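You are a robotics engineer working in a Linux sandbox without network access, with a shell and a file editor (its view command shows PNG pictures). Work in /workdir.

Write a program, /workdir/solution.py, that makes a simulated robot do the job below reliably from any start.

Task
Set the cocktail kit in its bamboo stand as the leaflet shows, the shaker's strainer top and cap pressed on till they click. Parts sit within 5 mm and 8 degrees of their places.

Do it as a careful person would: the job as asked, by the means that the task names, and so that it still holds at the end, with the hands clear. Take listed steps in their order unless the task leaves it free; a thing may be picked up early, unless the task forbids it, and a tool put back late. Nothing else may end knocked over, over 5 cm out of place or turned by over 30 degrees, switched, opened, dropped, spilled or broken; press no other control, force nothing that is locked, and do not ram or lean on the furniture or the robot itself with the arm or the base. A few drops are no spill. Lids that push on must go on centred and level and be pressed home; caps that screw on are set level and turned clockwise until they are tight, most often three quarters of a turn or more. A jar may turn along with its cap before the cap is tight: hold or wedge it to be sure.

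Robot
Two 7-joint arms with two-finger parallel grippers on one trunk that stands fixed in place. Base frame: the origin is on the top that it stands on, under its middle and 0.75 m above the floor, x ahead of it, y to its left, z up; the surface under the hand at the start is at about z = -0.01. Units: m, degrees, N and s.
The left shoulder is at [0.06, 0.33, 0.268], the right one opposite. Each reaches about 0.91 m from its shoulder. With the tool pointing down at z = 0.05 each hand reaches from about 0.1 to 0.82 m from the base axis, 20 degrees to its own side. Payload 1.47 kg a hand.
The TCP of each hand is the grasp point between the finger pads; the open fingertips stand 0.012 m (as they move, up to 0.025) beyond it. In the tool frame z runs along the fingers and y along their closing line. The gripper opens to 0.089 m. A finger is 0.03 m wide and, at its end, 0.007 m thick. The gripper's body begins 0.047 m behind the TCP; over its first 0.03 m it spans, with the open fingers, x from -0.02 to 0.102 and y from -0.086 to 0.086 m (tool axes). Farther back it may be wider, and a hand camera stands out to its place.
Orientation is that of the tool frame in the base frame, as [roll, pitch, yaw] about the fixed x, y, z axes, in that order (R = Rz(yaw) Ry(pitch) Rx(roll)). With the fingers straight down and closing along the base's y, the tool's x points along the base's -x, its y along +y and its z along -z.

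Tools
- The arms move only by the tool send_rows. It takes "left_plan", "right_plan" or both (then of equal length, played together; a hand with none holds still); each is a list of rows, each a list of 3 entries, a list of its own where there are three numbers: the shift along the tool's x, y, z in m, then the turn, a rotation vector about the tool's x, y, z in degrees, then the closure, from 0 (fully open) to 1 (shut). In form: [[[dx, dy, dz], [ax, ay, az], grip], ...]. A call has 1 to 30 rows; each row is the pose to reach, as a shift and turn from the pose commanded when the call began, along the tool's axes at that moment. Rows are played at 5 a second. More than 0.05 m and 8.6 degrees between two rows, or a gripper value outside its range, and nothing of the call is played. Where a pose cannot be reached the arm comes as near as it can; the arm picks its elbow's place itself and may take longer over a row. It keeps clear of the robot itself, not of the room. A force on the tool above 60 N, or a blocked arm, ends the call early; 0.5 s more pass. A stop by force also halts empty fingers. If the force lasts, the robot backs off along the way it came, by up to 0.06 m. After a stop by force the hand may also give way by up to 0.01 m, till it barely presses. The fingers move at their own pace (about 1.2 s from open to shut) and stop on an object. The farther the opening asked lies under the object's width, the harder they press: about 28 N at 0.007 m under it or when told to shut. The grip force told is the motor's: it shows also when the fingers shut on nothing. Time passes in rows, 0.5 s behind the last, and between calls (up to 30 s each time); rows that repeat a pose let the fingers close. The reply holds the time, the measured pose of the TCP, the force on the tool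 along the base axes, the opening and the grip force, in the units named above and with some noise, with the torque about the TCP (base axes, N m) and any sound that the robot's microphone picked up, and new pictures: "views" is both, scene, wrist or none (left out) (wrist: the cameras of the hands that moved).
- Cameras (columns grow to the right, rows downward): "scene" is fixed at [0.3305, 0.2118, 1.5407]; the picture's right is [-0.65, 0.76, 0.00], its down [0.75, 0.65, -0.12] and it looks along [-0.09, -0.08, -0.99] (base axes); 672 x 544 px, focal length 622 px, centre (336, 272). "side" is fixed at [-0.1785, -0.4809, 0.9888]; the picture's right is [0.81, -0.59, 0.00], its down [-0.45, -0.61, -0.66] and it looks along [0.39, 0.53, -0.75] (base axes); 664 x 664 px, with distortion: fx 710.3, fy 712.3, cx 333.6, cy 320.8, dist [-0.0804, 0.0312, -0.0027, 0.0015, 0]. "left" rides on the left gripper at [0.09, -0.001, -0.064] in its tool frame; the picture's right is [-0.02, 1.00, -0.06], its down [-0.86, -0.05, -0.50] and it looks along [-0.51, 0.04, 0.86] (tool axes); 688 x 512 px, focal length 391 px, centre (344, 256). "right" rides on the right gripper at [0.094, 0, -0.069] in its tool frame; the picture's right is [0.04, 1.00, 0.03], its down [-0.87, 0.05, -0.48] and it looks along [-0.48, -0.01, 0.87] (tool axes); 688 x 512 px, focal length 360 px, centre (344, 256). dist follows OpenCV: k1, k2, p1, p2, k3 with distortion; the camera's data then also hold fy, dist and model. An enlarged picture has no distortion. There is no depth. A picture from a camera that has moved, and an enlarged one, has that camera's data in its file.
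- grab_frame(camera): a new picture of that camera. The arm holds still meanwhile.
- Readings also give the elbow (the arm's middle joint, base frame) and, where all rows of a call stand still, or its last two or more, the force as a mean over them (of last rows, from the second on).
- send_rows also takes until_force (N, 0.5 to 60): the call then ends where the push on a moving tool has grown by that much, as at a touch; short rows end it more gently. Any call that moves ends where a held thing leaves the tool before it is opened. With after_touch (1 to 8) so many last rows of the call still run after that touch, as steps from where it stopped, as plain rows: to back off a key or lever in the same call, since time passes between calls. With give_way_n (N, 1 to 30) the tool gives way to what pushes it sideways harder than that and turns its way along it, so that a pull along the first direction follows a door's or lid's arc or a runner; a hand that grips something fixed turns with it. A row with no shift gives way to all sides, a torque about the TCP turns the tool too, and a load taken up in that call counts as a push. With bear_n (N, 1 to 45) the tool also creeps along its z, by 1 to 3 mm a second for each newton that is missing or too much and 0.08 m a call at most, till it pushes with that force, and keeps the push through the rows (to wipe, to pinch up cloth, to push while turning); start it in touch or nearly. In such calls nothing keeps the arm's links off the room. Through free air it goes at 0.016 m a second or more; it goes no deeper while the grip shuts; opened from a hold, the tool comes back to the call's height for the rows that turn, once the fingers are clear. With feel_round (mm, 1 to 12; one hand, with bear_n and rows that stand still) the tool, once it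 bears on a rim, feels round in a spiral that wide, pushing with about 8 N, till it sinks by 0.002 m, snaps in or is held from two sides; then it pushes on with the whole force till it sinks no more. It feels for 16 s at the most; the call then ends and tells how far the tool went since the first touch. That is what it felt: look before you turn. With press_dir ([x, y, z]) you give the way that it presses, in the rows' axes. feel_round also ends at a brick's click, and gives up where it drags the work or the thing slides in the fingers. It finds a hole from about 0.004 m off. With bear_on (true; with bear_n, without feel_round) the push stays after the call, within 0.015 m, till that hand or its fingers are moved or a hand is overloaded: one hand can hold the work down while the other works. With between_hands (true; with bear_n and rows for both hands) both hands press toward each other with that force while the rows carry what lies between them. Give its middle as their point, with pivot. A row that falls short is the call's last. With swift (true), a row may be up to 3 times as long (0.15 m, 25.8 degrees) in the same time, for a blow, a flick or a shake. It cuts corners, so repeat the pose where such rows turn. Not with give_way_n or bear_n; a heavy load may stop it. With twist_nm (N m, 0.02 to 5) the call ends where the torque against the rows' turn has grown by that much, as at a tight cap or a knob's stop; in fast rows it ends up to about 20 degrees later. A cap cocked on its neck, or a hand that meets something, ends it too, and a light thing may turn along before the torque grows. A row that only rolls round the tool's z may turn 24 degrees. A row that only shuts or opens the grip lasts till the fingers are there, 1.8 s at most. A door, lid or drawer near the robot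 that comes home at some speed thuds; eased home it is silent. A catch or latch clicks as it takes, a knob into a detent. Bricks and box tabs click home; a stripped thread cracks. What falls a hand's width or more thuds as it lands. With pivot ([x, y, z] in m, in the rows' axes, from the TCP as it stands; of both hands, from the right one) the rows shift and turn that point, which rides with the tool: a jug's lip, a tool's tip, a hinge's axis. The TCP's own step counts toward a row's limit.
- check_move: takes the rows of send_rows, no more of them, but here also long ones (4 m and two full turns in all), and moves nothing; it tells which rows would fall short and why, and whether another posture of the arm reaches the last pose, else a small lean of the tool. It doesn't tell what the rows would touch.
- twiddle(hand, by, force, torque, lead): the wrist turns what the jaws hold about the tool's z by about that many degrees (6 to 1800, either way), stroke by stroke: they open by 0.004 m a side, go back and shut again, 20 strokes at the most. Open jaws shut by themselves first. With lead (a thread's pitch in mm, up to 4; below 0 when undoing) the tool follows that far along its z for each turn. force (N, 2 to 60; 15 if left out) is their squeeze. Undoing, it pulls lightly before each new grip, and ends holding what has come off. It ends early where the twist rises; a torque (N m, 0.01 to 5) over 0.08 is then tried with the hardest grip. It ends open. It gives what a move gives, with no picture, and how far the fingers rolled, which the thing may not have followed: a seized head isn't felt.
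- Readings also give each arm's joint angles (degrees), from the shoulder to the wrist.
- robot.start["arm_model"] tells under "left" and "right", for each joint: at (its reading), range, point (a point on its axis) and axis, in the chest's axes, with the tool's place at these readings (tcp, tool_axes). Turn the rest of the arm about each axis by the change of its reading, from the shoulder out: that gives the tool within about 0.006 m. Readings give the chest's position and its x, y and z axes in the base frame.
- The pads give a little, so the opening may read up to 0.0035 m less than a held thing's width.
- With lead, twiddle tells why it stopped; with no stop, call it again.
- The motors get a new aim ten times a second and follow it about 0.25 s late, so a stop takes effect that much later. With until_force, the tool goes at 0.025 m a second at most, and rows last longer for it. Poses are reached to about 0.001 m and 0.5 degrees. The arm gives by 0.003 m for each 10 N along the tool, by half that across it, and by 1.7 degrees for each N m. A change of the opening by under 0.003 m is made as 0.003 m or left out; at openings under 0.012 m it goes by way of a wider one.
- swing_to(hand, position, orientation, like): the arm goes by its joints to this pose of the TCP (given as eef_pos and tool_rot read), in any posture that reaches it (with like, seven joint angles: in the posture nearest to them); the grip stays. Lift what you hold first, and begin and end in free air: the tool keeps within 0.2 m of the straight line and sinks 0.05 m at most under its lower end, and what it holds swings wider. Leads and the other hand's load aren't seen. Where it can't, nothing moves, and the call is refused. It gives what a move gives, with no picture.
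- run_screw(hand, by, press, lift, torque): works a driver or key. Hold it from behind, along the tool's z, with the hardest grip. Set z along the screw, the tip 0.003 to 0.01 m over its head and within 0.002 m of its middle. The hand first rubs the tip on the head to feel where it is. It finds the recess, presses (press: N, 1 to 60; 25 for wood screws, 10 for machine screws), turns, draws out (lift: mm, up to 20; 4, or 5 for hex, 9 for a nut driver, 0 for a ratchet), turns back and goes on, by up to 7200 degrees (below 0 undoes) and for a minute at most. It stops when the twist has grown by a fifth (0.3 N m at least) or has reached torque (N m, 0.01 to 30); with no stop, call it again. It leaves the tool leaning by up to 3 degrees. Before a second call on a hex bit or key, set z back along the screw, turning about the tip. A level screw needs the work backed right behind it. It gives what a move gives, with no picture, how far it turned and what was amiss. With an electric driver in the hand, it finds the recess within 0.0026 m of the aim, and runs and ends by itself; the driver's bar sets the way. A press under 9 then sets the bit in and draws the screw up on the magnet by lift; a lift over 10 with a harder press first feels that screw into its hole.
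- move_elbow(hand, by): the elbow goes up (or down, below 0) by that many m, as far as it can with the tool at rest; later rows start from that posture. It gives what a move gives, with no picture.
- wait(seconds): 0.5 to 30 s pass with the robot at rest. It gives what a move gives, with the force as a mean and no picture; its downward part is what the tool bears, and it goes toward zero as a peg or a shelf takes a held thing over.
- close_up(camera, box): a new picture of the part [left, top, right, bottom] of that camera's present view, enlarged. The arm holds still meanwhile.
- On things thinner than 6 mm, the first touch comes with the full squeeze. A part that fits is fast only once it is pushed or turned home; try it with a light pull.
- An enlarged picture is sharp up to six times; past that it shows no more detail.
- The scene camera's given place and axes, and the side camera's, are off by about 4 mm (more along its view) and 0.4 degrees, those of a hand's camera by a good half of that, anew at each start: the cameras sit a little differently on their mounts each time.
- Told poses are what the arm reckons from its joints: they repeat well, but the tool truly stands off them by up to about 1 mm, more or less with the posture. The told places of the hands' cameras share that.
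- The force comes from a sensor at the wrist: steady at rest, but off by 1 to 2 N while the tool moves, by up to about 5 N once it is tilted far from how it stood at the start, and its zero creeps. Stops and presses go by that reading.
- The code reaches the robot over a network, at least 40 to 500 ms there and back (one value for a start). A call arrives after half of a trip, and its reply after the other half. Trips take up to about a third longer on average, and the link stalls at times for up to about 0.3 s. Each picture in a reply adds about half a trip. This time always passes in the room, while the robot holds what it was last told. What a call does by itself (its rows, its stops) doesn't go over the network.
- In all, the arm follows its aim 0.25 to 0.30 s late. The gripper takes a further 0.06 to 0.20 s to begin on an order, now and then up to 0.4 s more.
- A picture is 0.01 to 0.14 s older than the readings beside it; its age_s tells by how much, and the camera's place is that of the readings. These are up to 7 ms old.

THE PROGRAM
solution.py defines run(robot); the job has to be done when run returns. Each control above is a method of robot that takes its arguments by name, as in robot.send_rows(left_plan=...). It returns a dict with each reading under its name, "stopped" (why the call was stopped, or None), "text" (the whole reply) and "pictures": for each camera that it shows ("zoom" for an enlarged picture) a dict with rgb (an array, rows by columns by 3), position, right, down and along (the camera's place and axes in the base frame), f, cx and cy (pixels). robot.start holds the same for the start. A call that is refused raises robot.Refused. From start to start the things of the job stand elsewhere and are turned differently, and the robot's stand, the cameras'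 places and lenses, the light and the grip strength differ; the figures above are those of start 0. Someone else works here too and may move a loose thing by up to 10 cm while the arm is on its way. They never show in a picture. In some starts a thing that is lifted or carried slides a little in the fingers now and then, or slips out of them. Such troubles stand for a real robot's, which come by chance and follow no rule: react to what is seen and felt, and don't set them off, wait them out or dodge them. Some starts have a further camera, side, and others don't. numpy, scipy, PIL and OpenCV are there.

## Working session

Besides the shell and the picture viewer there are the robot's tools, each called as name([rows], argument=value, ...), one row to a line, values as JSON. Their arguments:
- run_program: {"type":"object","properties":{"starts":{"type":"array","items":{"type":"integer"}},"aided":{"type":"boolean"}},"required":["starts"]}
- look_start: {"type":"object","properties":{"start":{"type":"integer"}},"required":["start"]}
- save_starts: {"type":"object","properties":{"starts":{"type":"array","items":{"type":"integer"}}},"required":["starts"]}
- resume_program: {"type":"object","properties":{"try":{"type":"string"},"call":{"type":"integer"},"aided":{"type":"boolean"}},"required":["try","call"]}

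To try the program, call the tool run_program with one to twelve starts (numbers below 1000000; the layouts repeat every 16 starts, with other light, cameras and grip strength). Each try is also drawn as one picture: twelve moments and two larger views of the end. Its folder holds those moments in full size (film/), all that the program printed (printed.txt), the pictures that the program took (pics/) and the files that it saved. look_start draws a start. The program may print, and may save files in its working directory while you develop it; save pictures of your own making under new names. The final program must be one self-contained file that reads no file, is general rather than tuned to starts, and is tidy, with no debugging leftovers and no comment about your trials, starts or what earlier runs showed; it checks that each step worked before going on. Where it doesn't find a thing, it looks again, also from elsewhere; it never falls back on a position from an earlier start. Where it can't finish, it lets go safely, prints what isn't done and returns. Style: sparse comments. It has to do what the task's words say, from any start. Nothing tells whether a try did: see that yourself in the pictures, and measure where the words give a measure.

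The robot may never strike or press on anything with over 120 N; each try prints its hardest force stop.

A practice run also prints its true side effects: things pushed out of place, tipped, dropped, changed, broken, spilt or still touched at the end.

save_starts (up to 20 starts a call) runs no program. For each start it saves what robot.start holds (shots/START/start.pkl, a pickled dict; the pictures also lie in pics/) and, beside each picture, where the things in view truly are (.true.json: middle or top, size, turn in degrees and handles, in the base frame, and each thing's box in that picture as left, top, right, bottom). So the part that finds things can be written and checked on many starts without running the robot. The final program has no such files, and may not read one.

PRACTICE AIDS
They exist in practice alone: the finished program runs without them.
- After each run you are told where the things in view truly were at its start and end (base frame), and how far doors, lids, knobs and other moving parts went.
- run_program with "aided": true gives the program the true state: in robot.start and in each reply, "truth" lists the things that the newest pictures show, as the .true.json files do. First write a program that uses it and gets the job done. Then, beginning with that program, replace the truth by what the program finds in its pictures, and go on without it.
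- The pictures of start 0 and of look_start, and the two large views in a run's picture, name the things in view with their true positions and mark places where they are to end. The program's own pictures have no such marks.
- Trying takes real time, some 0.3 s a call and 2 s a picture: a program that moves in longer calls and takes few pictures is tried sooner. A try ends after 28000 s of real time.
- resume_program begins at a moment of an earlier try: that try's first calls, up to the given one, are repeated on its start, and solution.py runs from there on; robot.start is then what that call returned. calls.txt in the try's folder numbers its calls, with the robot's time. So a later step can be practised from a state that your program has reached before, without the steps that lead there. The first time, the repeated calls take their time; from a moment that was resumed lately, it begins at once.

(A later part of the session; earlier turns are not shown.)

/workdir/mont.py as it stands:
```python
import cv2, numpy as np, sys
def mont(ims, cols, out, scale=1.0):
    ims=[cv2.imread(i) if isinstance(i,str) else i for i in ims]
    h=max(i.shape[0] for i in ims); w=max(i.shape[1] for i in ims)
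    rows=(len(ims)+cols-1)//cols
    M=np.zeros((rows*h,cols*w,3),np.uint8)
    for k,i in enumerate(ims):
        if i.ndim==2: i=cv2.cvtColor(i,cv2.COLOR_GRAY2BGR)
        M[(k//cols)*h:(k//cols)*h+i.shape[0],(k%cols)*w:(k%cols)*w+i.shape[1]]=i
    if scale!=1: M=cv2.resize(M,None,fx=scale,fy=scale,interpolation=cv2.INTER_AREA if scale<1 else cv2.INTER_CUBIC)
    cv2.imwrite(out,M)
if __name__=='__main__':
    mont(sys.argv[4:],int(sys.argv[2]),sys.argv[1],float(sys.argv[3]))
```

View /workdir/v/sc1.png

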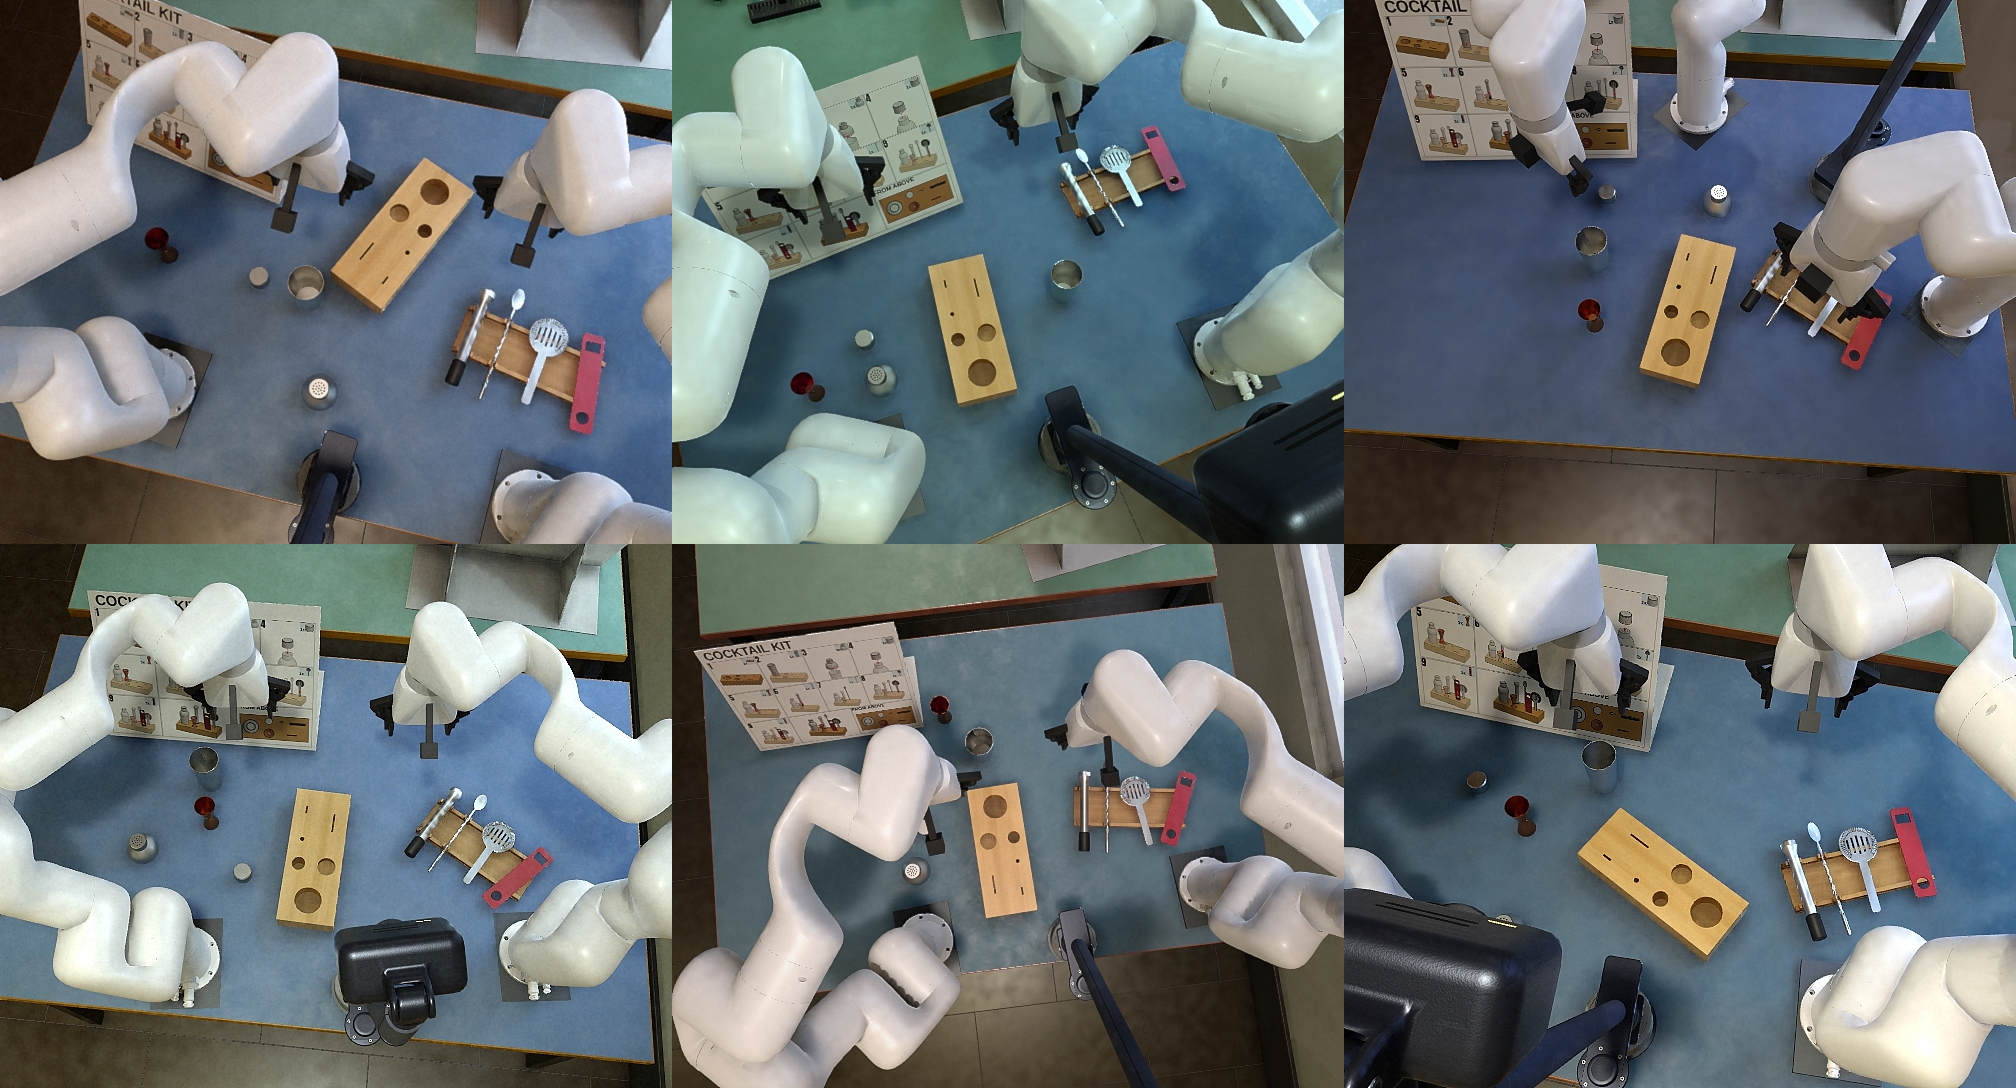

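View /workdir/v/sd1.png

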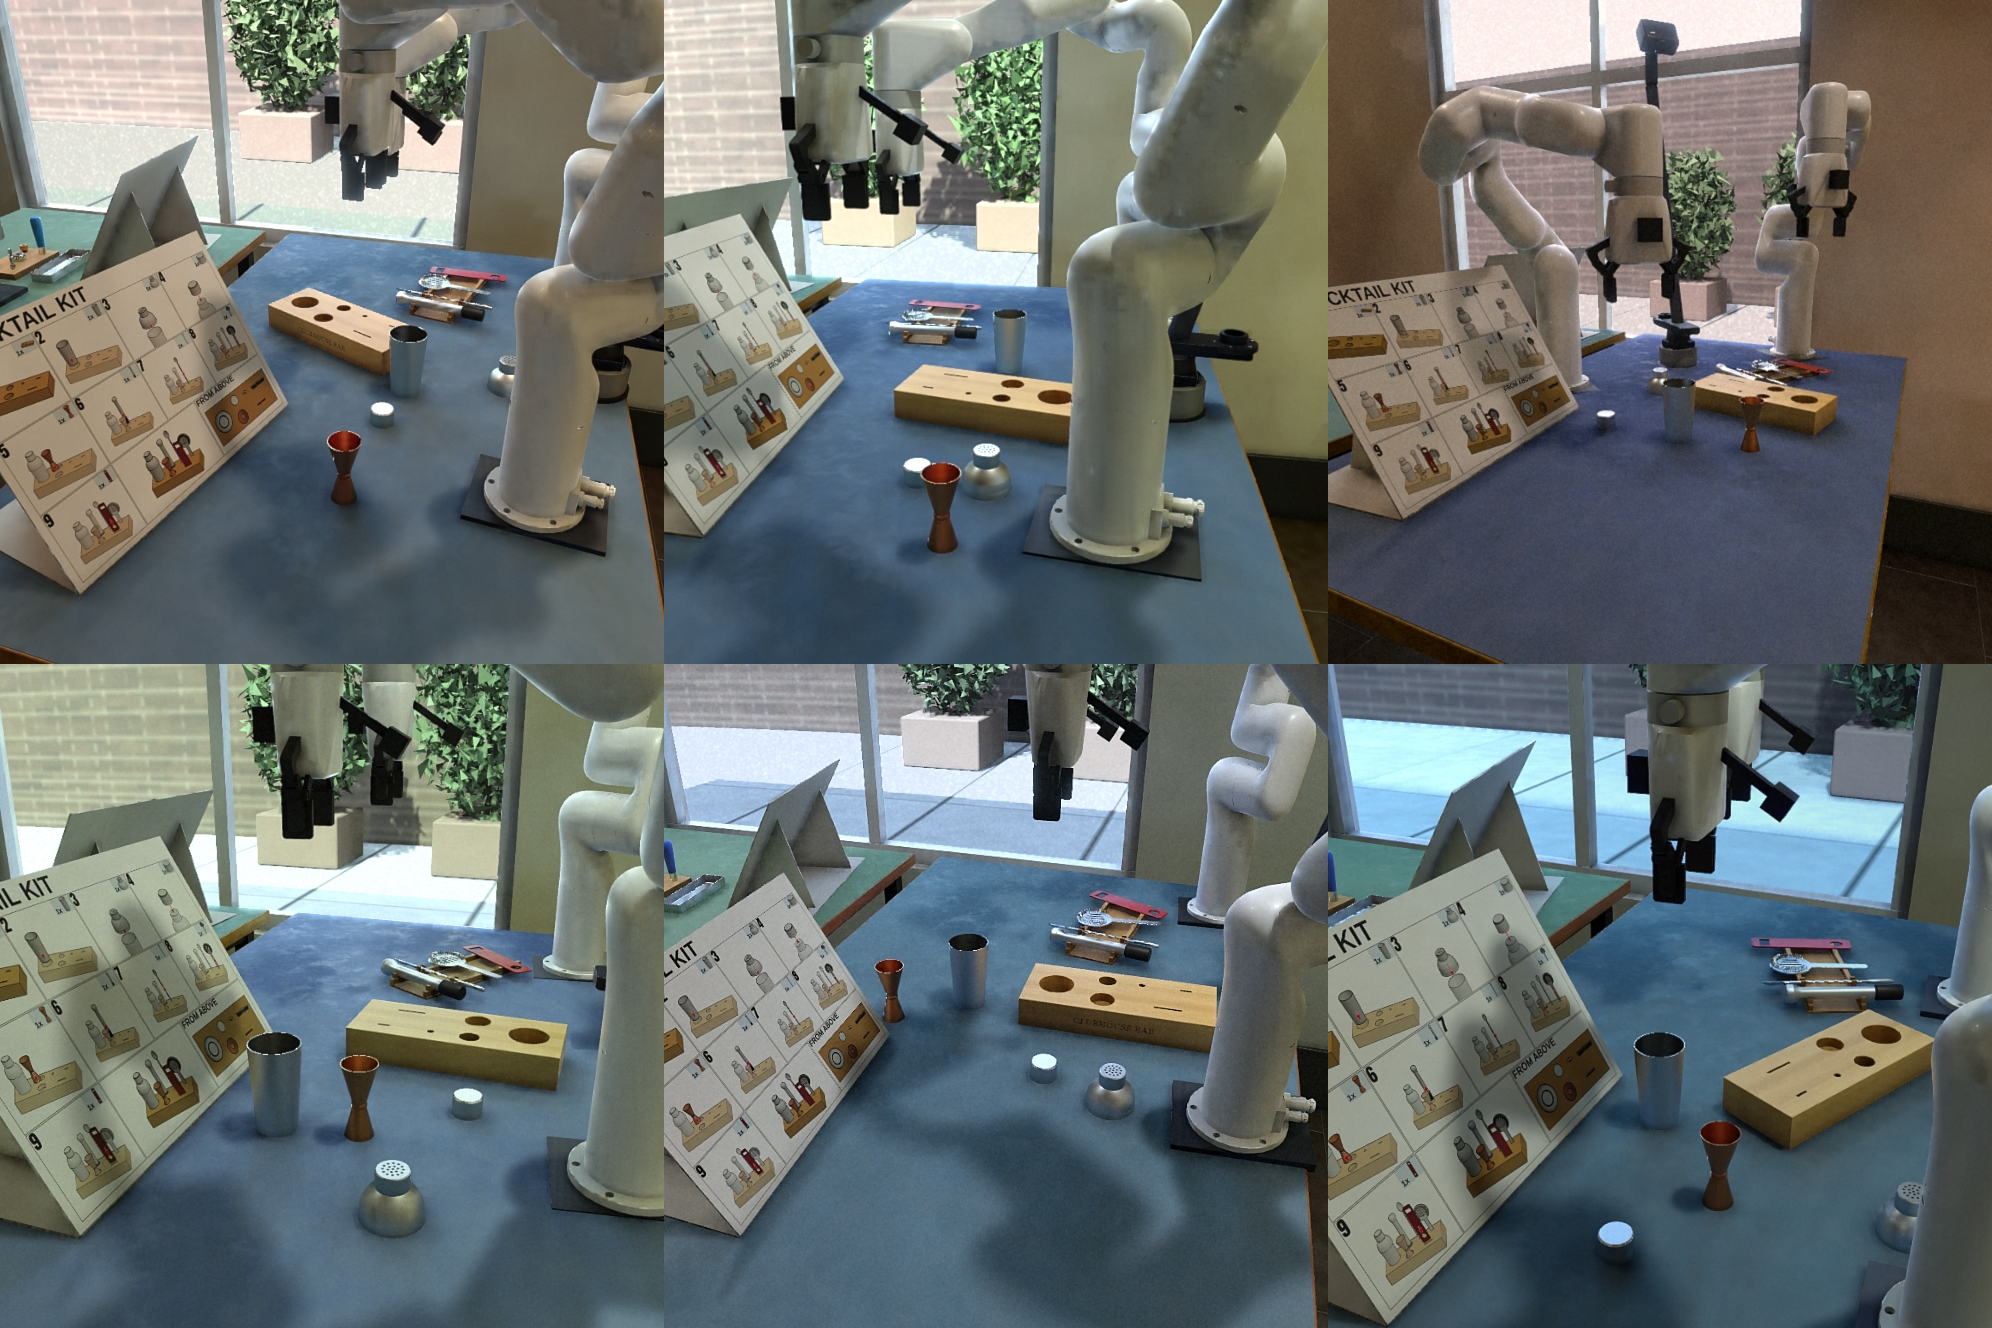

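View /workdir/v/sc2.png

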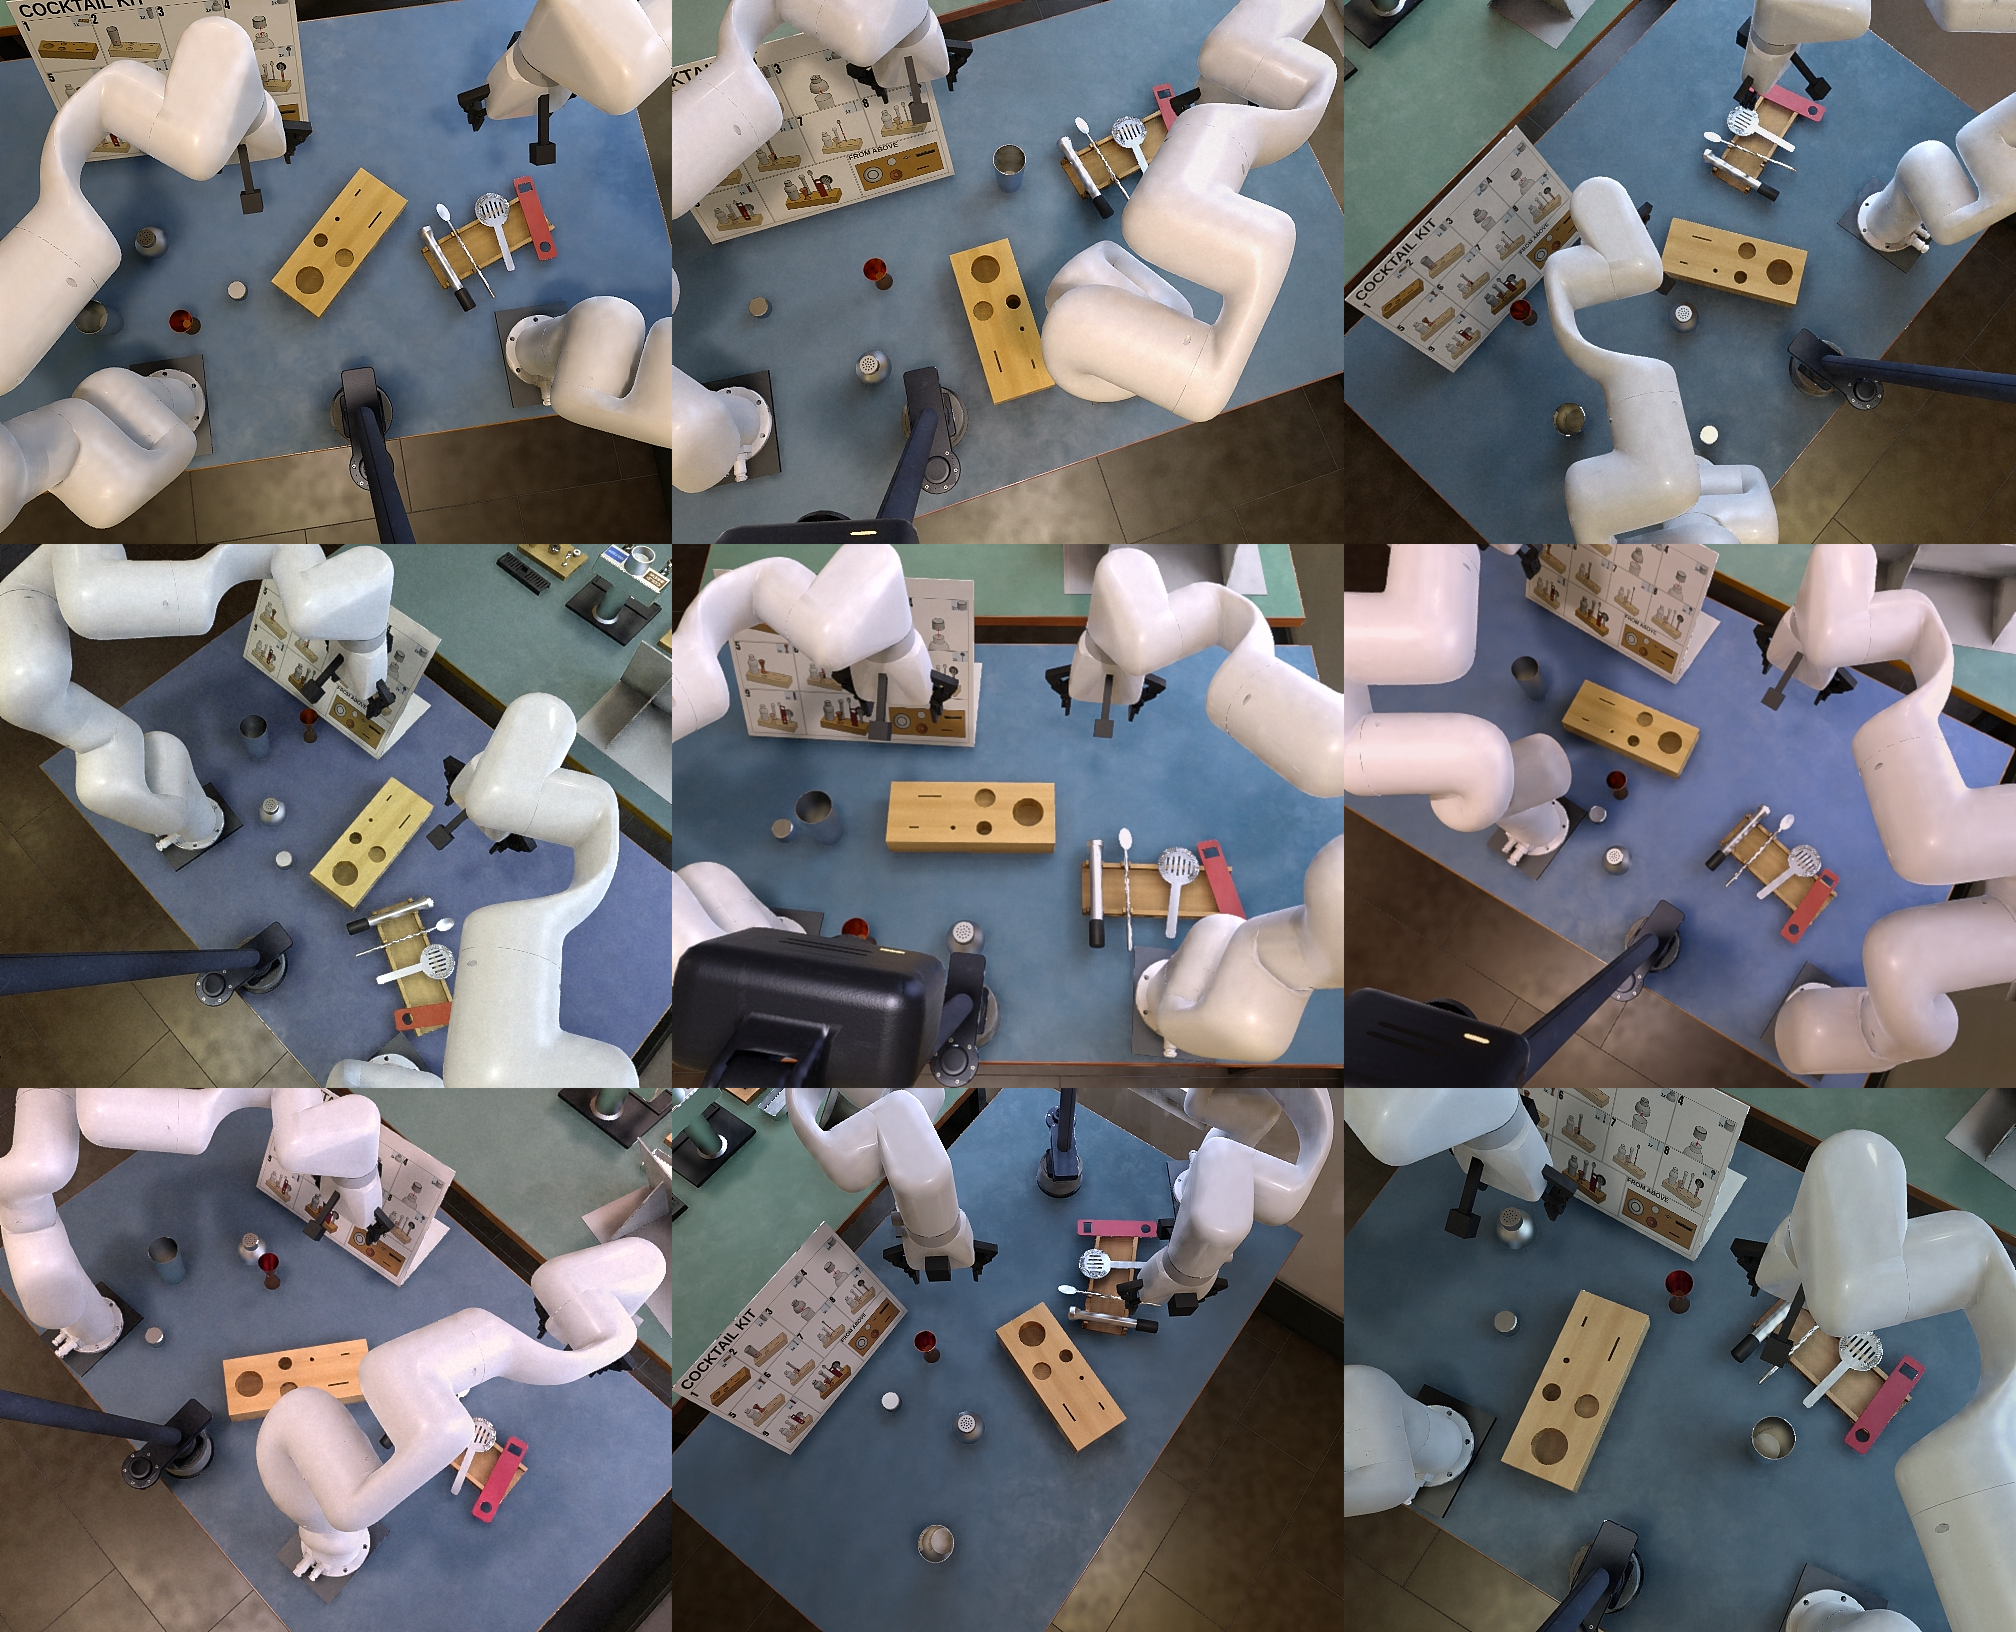

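```bash
cd /workdir; cat > solution.py <<'E'
import numpy as np, cv2, json
def run(robot):
    print(json.dumps(robot.start.get('truth')))
    print([m for m in dir(robot) if not m.startswith('_')])
    for cam,box in [('scene',[15,70,255,215]),('scene',[30,100,150,200]),('scene',[130,85,250,195]),('side',[100,300,225,470]),('side',[0,330,130,540]),('side',[370,210,510,310]),('side',[340,280,560,410]),('side',[350,380,490,470]),('side',[200,260,340,370])]:
        r=robot.close_up(camera=cam,box=box)
        print(r['text'], {k:v for k,v in r['pictures']['zoom'].items() if k!='rgb'}, r['pictures']['zoom']['rgb'].shape)
E
```

```text
(no output)
```

run_program(starts=[5], aided=true)

```text
start 5: the program ran to its end; ended at 4 s after 9 calls; force stops 0; side effects: none; picture: runs/002_start5/film.png
truly, at the start (base frame, m): bamboo stand middle [0.23, 0.118, 0.018], turned 178.0 degrees; shaker tin middle [0.469, 0.121, 0.047], turned 119.0 degrees; copper jigger middle [0.574, 0.193, 0.039], turned -85.0 degrees; muddler middle [0.282, -0.088, 0.017], turned -102.0 degrees; bar spoon middle [0.283, -0.143, 0.01], turned -102.0 degrees; cocktail strainer middle [0.257, -0.218, 0.014], turned -87.0 degrees; flat bottle opener middle [0.246, -0.307, 0.009], turned -119.0 degrees; strainer top middle [0.221, 0.324, 0.02], turned -126.0 degrees; shaker cap middle [0.317, 0.285, 0.005], turned -27.0 degrees; tool rest middle [0.271, -0.196, 0.005], turned -102.0 degrees
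truly, at the end (base frame, m): bamboo stand middle [0.23, 0.118, 0.018], turned 178.0 degrees; shaker tin middle [0.469, 0.121, 0.047], turned 119.0 degrees; copper jigger middle [0.574, 0.193, 0.039], turned -85.0 degrees; muddler middle [0.282, -0.088, 0.017], turned -102.0 degrees; bar spoon middle [0.283, -0.143, 0.01], turned -102.0 degrees; cocktail strainer middle [0.257, -0.218, 0.014], turned -87.0 degrees; flat bottle opener middle [0.246, -0.307, 0.009], turned -119.0 degrees; strainer top middle [0.221, 0.324, 0.02], turned -126.0 degrees; shaker cap middle [0.317, 0.285, 0.005], turned -27.0 degrees; tool rest middle [0.271, -0.196, 0.005], turned -102.0 degrees
,  0.1943, -0.1138]), 'along': array([ 0.1116, -0.0222, -0.9935]), 'f': 1433.0, 'cx': 898.8, 'cy': 634.6, 'age_s': 0.086} (544, 672, 3)
5.44 times; it has an f, cx and cy of its own {'position': array([0.1758, 0.1138, 1.1955]), 'right': array([-0.1955, -0.9807,  0.    ]), 'down': array([-0.9743,  0.1943, -0.1138]), 'along': array([ 0.1116, -0.0222, -0.9935]), 'f': 2784.2, 'cx': 1674.2, 'cy': 935.7, 'age_s': 0.089} (544, 672, 3)
4.95 times; it has an f, cx and cy of its own {'position': array([0.1758, 0.1138, 1.1955]), 'right': array([-0.1955, -0.9807,  0.    ]), 'down': array([-0.9743,  0.1943, -0.1138]), 'along': array([ 0.1116, -0.0222, -0.9935]), 'f': 2531.1, 'cx': 1058.0, 'cy': 924.8, 'age_s': 0.099} (544, 672, 3)
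3.84 times; it has an f, cx and cy of its own {'position': array([0.2003, 1.0471, 0.5871]), 'right': array([-0.9727, -0.2319,  0.    ]), 'down': array([-0.1135,  0.4762, -0.872 ]), 'along': array([ 0.2022, -0.8482, -0.4895]), 'f': 2647.6, 'cx': 999.7, 'cy': 46.3, 'age_s': 0.092} (664, 664, 3)
3.04 times; it has an f, cx and cy of its own {'position': array([0.2003, 1.0471, 0.5871]), 'right': array([-0.9727, -0.2319,  0.    ]), 'down': array([-0.1135,  0.4762, -0.872 ]), 'along': array([ 0.2022, -0.8482, -0.4895]), 'f': 2096.9, 'cx': 1139.9, 'cy': -55.5, 'age_s': 0.095} (664, 664, 3)
4.70 times; it has an f, cx and cy of its own {'position': array([0.2003, 1.0471, 0.5871]), 'right': array([-0.9727, -0.2319,  0.    ]), 'down': array([-0.1135,  0.4762, -0.872 ]), 'along': array([ 0.2022, -0.8482, -0.4895]), 'f': 3236.1, 'cx': -168.0, 'cy': 578.3, 'age_s': 0.085} (664, 664, 3)
2.98 times; it has an f, cx and cy of its own {'position': array([0.2003, 1.0471, 0.5871]), 'right': array([-0.9727, -0.2319,  0.    ]), 'down': array([-0.1135,  0.4762, -0.872 ]), 'along': array([ 0.2022, -0.8482, -0.4895]), 'f': 2051.1, 'cx': -17.0, 'cy': 232.1, 'age_s': 0.078} (664, 664, 3)
4.69 times; it has an f, cx and cy of its own {'position': array([0.2003, 1.0471, 0.5871]), 'right': array([-0.9727, -0.2319,  0.    ]), 'down': array([-0.1135,  0.4762, -0.872 ]), 'along': array([ 0.2022, -0.8482, -0.4895]), 'f': 3230.0, 'cx': -74.0, 'cy': -201.9, 'age_s': 0.091} (664, 664, 3)
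4.73 times; it has an f, cx and cy of its own {'position': array([0.2003, 1.0471, 0.5871]), 'right': array([-0.9727, -0.2319,  0.    ]), 'down': array([-0.1135,  0.4762, -0.872 ]), 'along': array([ 0.2022, -0.8482, -0.4895]), 'f': 3256.9, 'cx': 637.1, 'cy': 317.9, 'age_s': 0.081} (664, 664, 3)
```

```bash
cd /workdir; ls runs/002_start5 runs/002_start5/*/; head -c 3000 runs/002_start5/printed.txt | tail -c 1200; cat runs/002_start5/calls.txt | head -5
```

```text
runs/002_start5:
calls.txt
film
film.png
pics
printed.txt
solution.py

runs/002_start5/film/:
00_0s.png
01_0s.png
02_0s.png
03_0s.png
04_0s.png
05_0s.png
06_4s.png
07_4s.png
08_4s.png
09_4s.png
10_4s.png
11_4s.png

runs/002_start5/pics/:
000_left.json
000_left.png
000_right.json
000_right.png
000_scene.json
000_scene.png
000_side.json
000_side.png
001_zoom.json
001_zoom.png
002_zoom.json
002_zoom.png
003_zoom.json
003_zoom.png
004_zoom.json
004_zoom.png
005_zoom.json
005_zoom.png
006_zoom.json
006_zoom.png
007_zoom.json
007_zoom.png
008_zoom.json
008_zoom.png
009_zoom.json
009_zoom.png
x and cy of its own {'position': array([0.1758, 0.1138, 1.1955]), 'right': array([-0.1955, -0.9807,  0.    ]), 'down': array([-0.9743,  0.1943, -0.1138]), 'along': array([ 0.1116, -0.0222, -0.9935]), 'f': 2784.2, 'cx': 1674.2, 'cy': 935.7, 'age_s': 0.089} (544, 672, 3)
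4.95 times; it has an f, cx and cy of its own {'position': array([0.1758, 0.1138, 1.1955]), 'right': array([-0.1955, -0.9807,  0.    ]), 'down': array([-0.9743,  0.1943, -0.1138]), 'along': array([ 0.1116, -0.0222, -0.9935]), 'f': 2531.1, 'cx': 1058.0, 'cy': 924.8, 'age_s': 0.099} (544, 672, 3)
3.84 times; it has an f, cx and cy of its own {'position': array([0.2003, 1.0471, 0.5871]), 'right': array([-0.9727, -0.2319,  0.    ]), 'down': array([-0.1135,  0.4762, -0.872 ]), 'along': array([ 0.2022, -0.8482, -0.4895]), 'f': 2647.6, 'cx': 999.7, 'cy': 46.3, 'age_s': 0.092} (664, 664, 3)
3.04 times; it has an f, cx and cy of its own {'position': array([0.2003, 1.0471, 0.5871]), 'right': array([-0.9727, -0.2319,  0.    ]), 'down': array([-0.1135,  0.4762, -0.872 ]), 'along': array([ 0.2022, -0.8482, -0.4895]), 'f': 2096.9, 'cx': 1139.9, 'cy': -55.5, 'age_s': 0.095} (664, 664, 3)
4.70 times; it has an f, cx and cy of its ow1 0.2 s close_up
2 0.6 s close_up
3 1.0 s close_up
4 1.3 s close_up
5 1.7 s close_up
```

View /workdir/runs/002_start5/film.png

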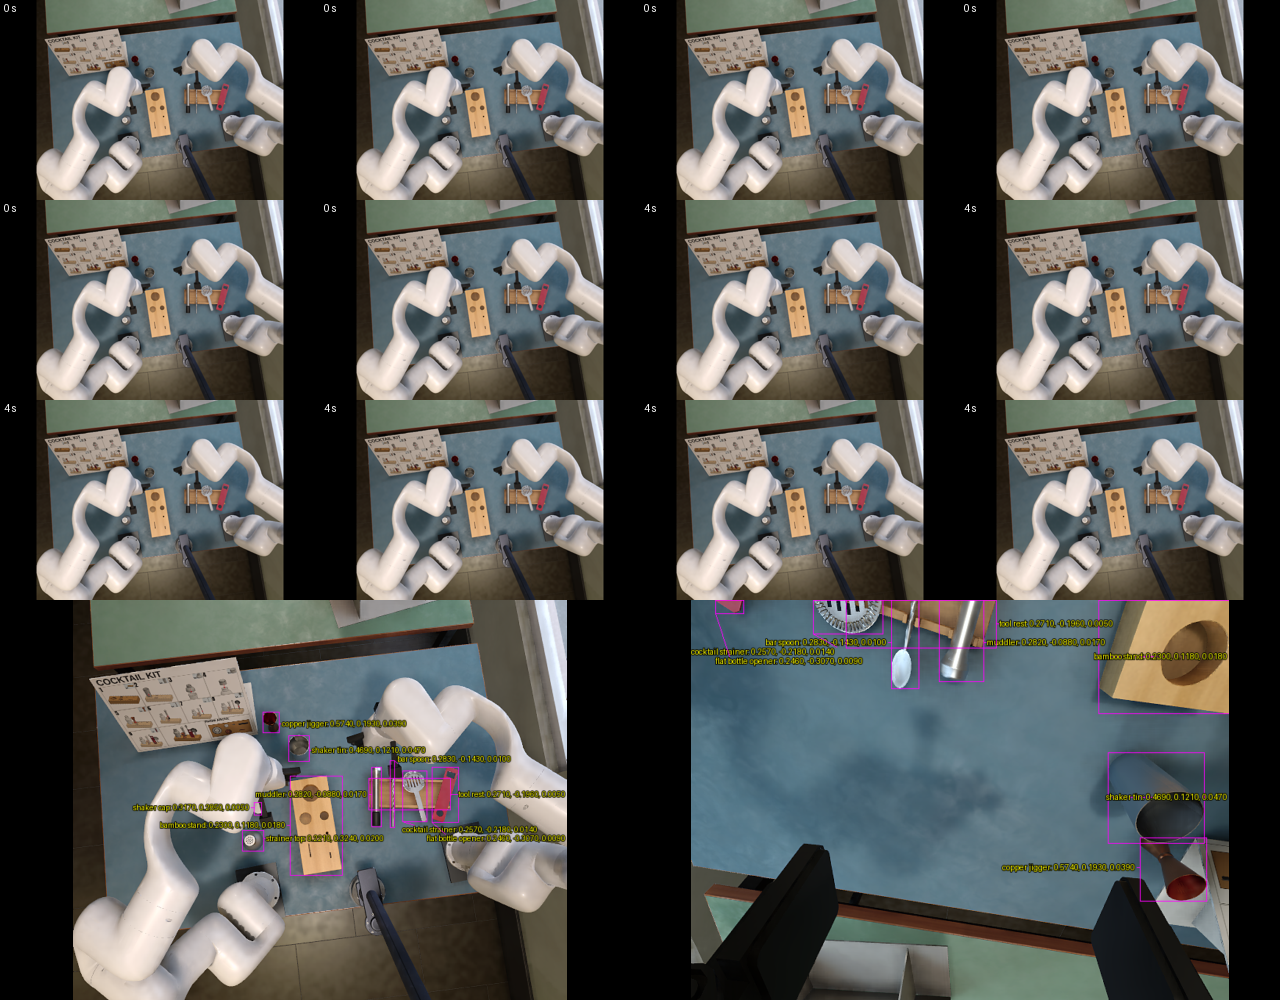

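```bash
cd /workdir; python3 mont.py v/a.png 3 1 runs/002_start5/pics/00{1,2,3,4,5,6,7,8,9}_zoom.png; sed -n 2p runs/002_start5/printed.txt
```

```text
['Refused', 'start']
```

View /workdir/v/a.png

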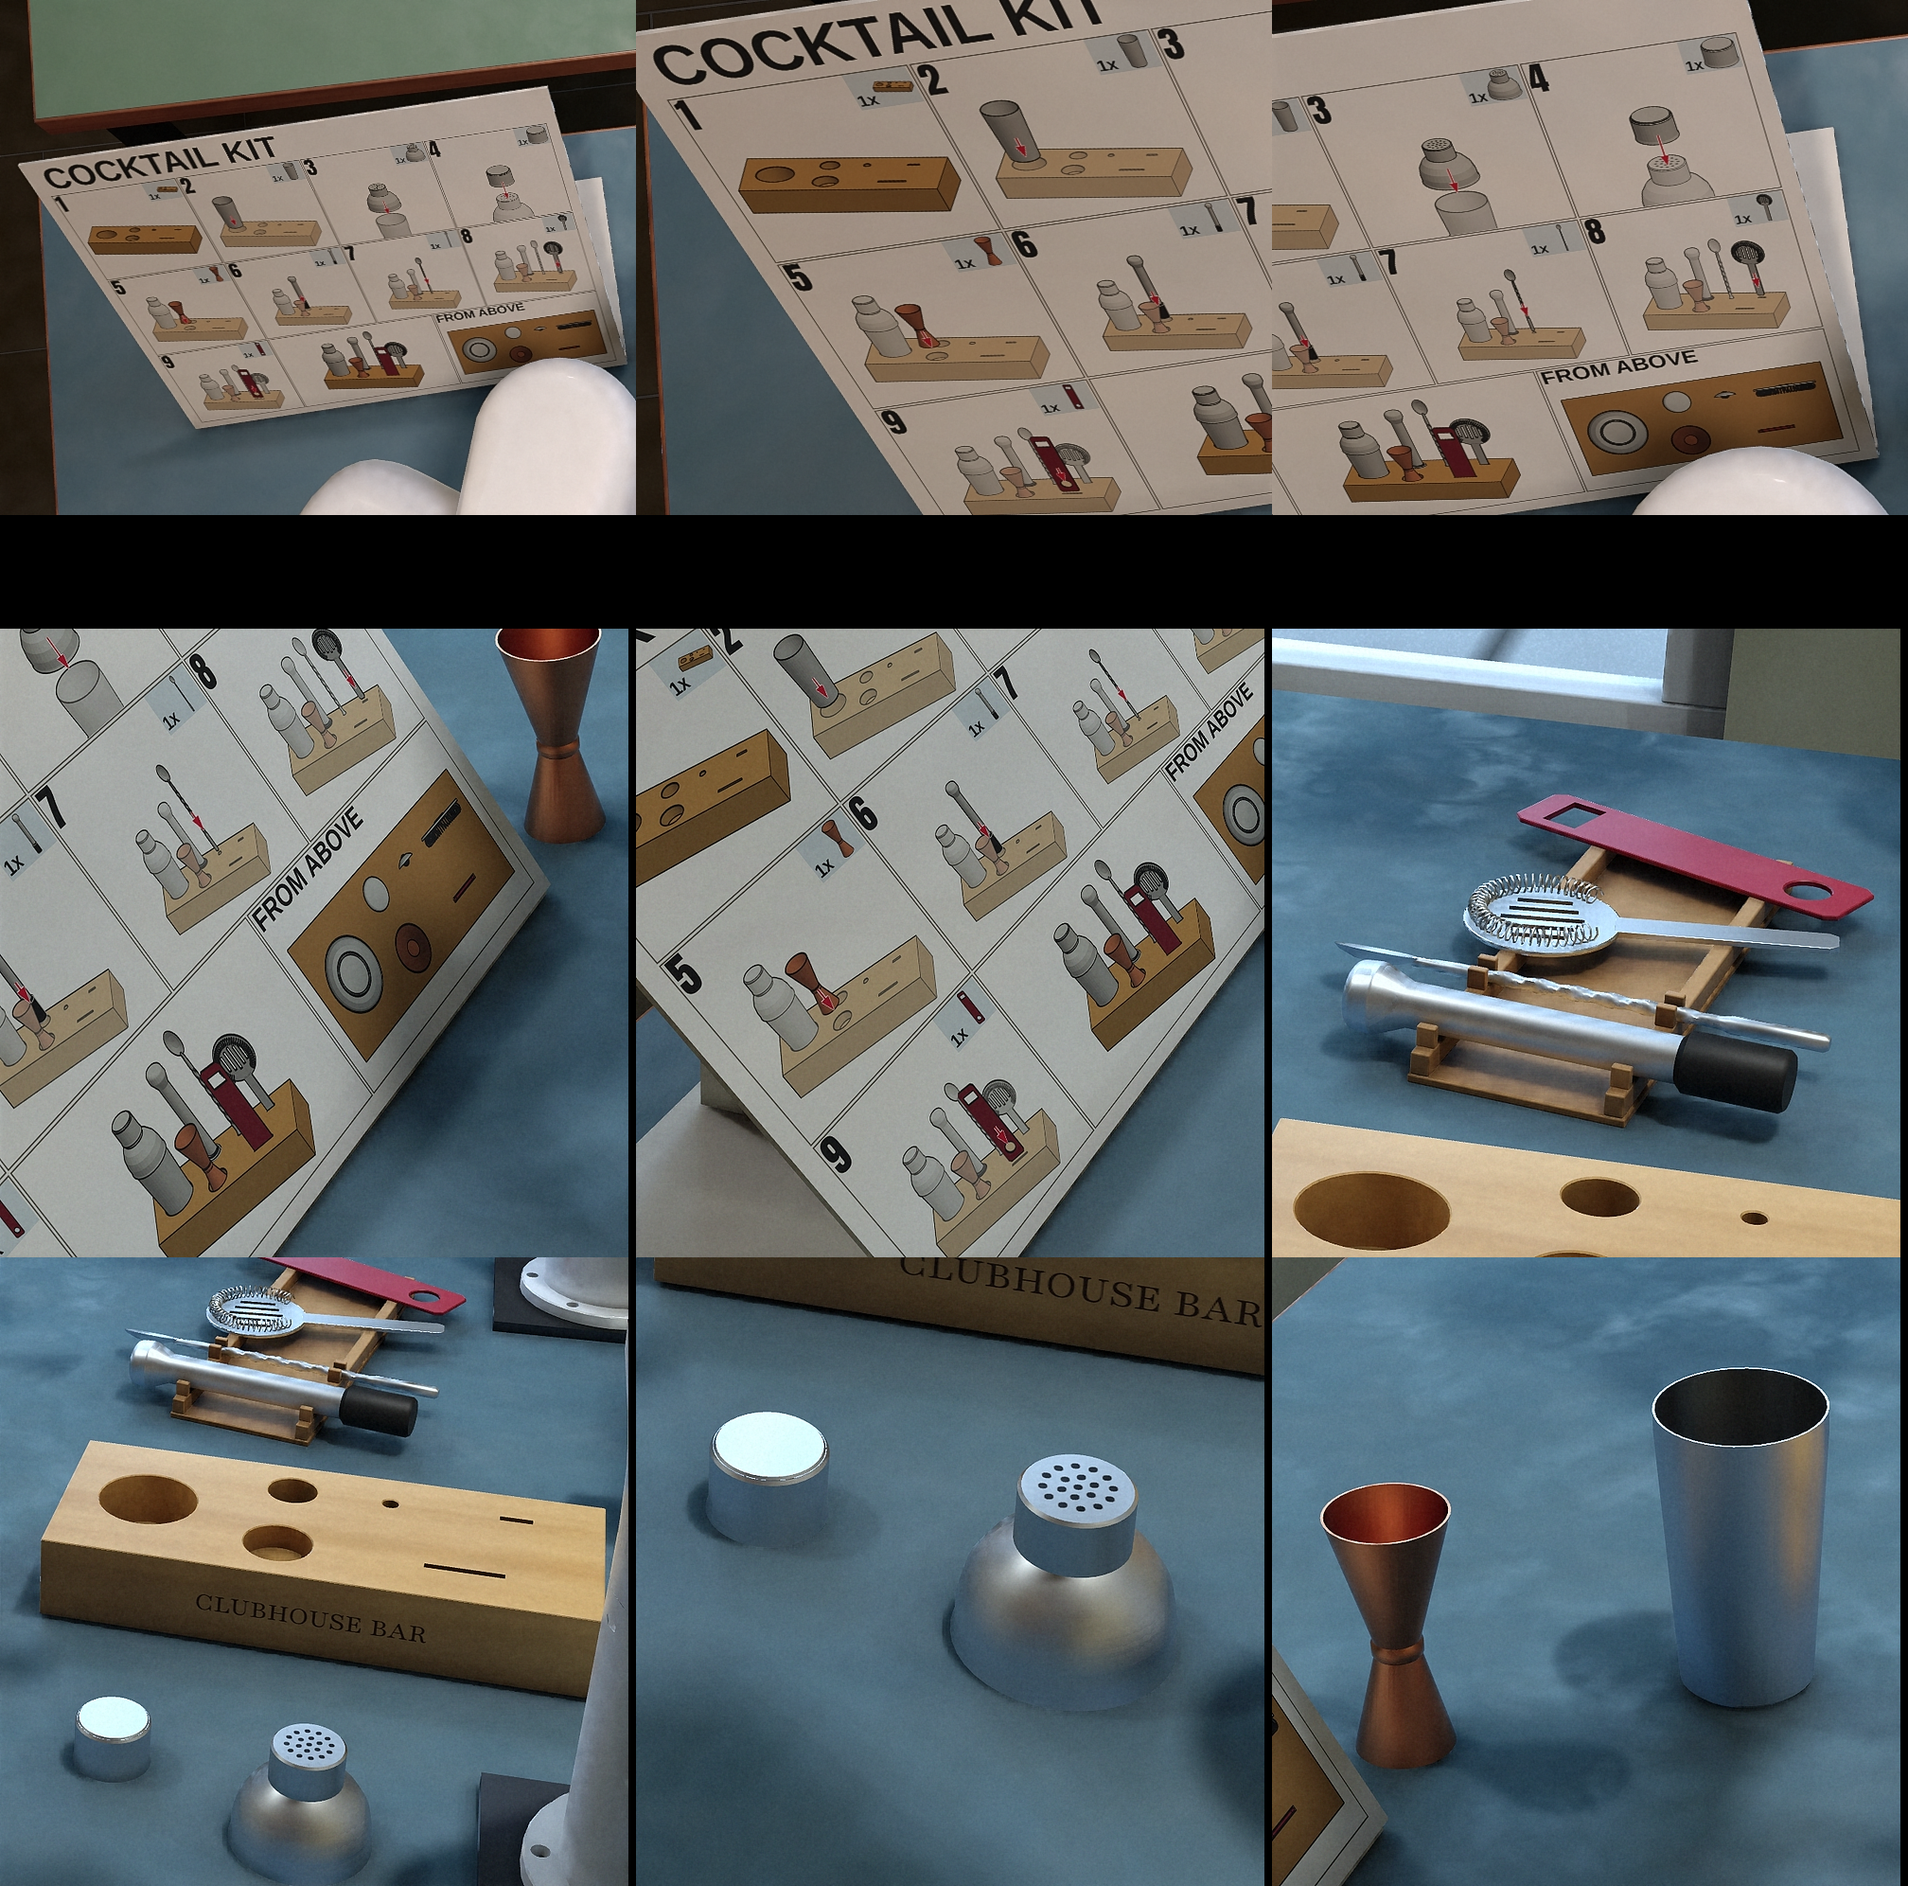

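save_starts(starts=[16,17,18,19,20,21,22,23,24,25,26,27,28,29,30,31,32,48,1603,3214])

```text
shots/16: start.pkl, pics/000_scene.true.json, pics/000_right.true.json, pics/000_left.true.json, pics/000_side.true.json
shots/17: start.pkl, pics/000_scene.true.json, pics/000_right.true.json, pics/000_left.true.json, pics/000_side.true.json
shots/18: start.pkl, pics/000_scene.true.json, pics/000_right.true.json, pics/000_left.true.json, pics/000_side.true.json
shots/19: start.pkl, pics/000_scene.true.json, pics/000_right.true.json, pics/000_left.true.json, pics/000_side.true.json
shots/20: start.pkl, pics/000_scene.true.json, pics/000_right.true.json, pics/000_left.true.json, pics/000_side.true.json
shots/21: start.pkl, pics/000_scene.true.json, pics/000_right.true.json, pics/000_left.true.json, pics/000_side.true.json
shots/22: start.pkl, pics/000_scene.true.json, pics/000_right.true.json, pics/000_left.true.json, pics/000_side.true.json
shots/23: start.pkl, pics/000_scene.true.json, pics/000_right.true.json, pics/000_left.true.json, pics/000_side.true.json
shots/24: start.pkl, pics/000_scene.true.json, pics/000_right.true.json, pics/000_left.true.json, pics/000_side.true.json
shots/25: start.pkl, pics/000_scene.true.json, pics/000_right.true.json, pics/000_left.true.json, pics/000_side.true.json
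shots/26: start.pkl, pics/000_scene.true.json, pics/000_right.true.json, pics/000_left.true.json, pics/000_side.true.json
shots/27: start.pkl, pics/000_scene.true.json, pics/000_right.true.json, pics/000_left.true.json, pics/000_side.true.json
shots/28: start.pkl, pics/000_scene.true.json, pics/000_right.true.json, pics/000_left.true.json, pics/000_side.true.json
shots/29: start.pkl, pics/000_scene.true.json, pics/000_right.true.json, pics/000_left.true.json, pics/000_side.true.json
shots/30: start.pkl, pics/000_scene.true.json, pics/000_right.true.json, pics/000_left.true.json, pics/000_side.true.json
shots/31: start.pkl, pics/000_scene.true.json, pics/000_right.true.json, pics/000_left.true.json, pics/000_side.true.json
shots/32: start.pkl, pics/000_scene.true.json, pics/000_right.true.json, pics/000_left.true.json, pics/000_side.true.json
shots/48: start.pkl, pics/000_scene.true.json, pics/000_right.true.json, pics/000_left.true.json, pics/000_side.true.json
shots/1603: start.pkl, pics/000_scene.true.json, pics/000_right.true.json, pics/000_left.true.json, pics/000_side.true.json
shots/3214: start.pkl, pics/000_scene.true.json, pics/000_right.true.json, pics/000_left.true.json, pics/000_side.true.json
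```

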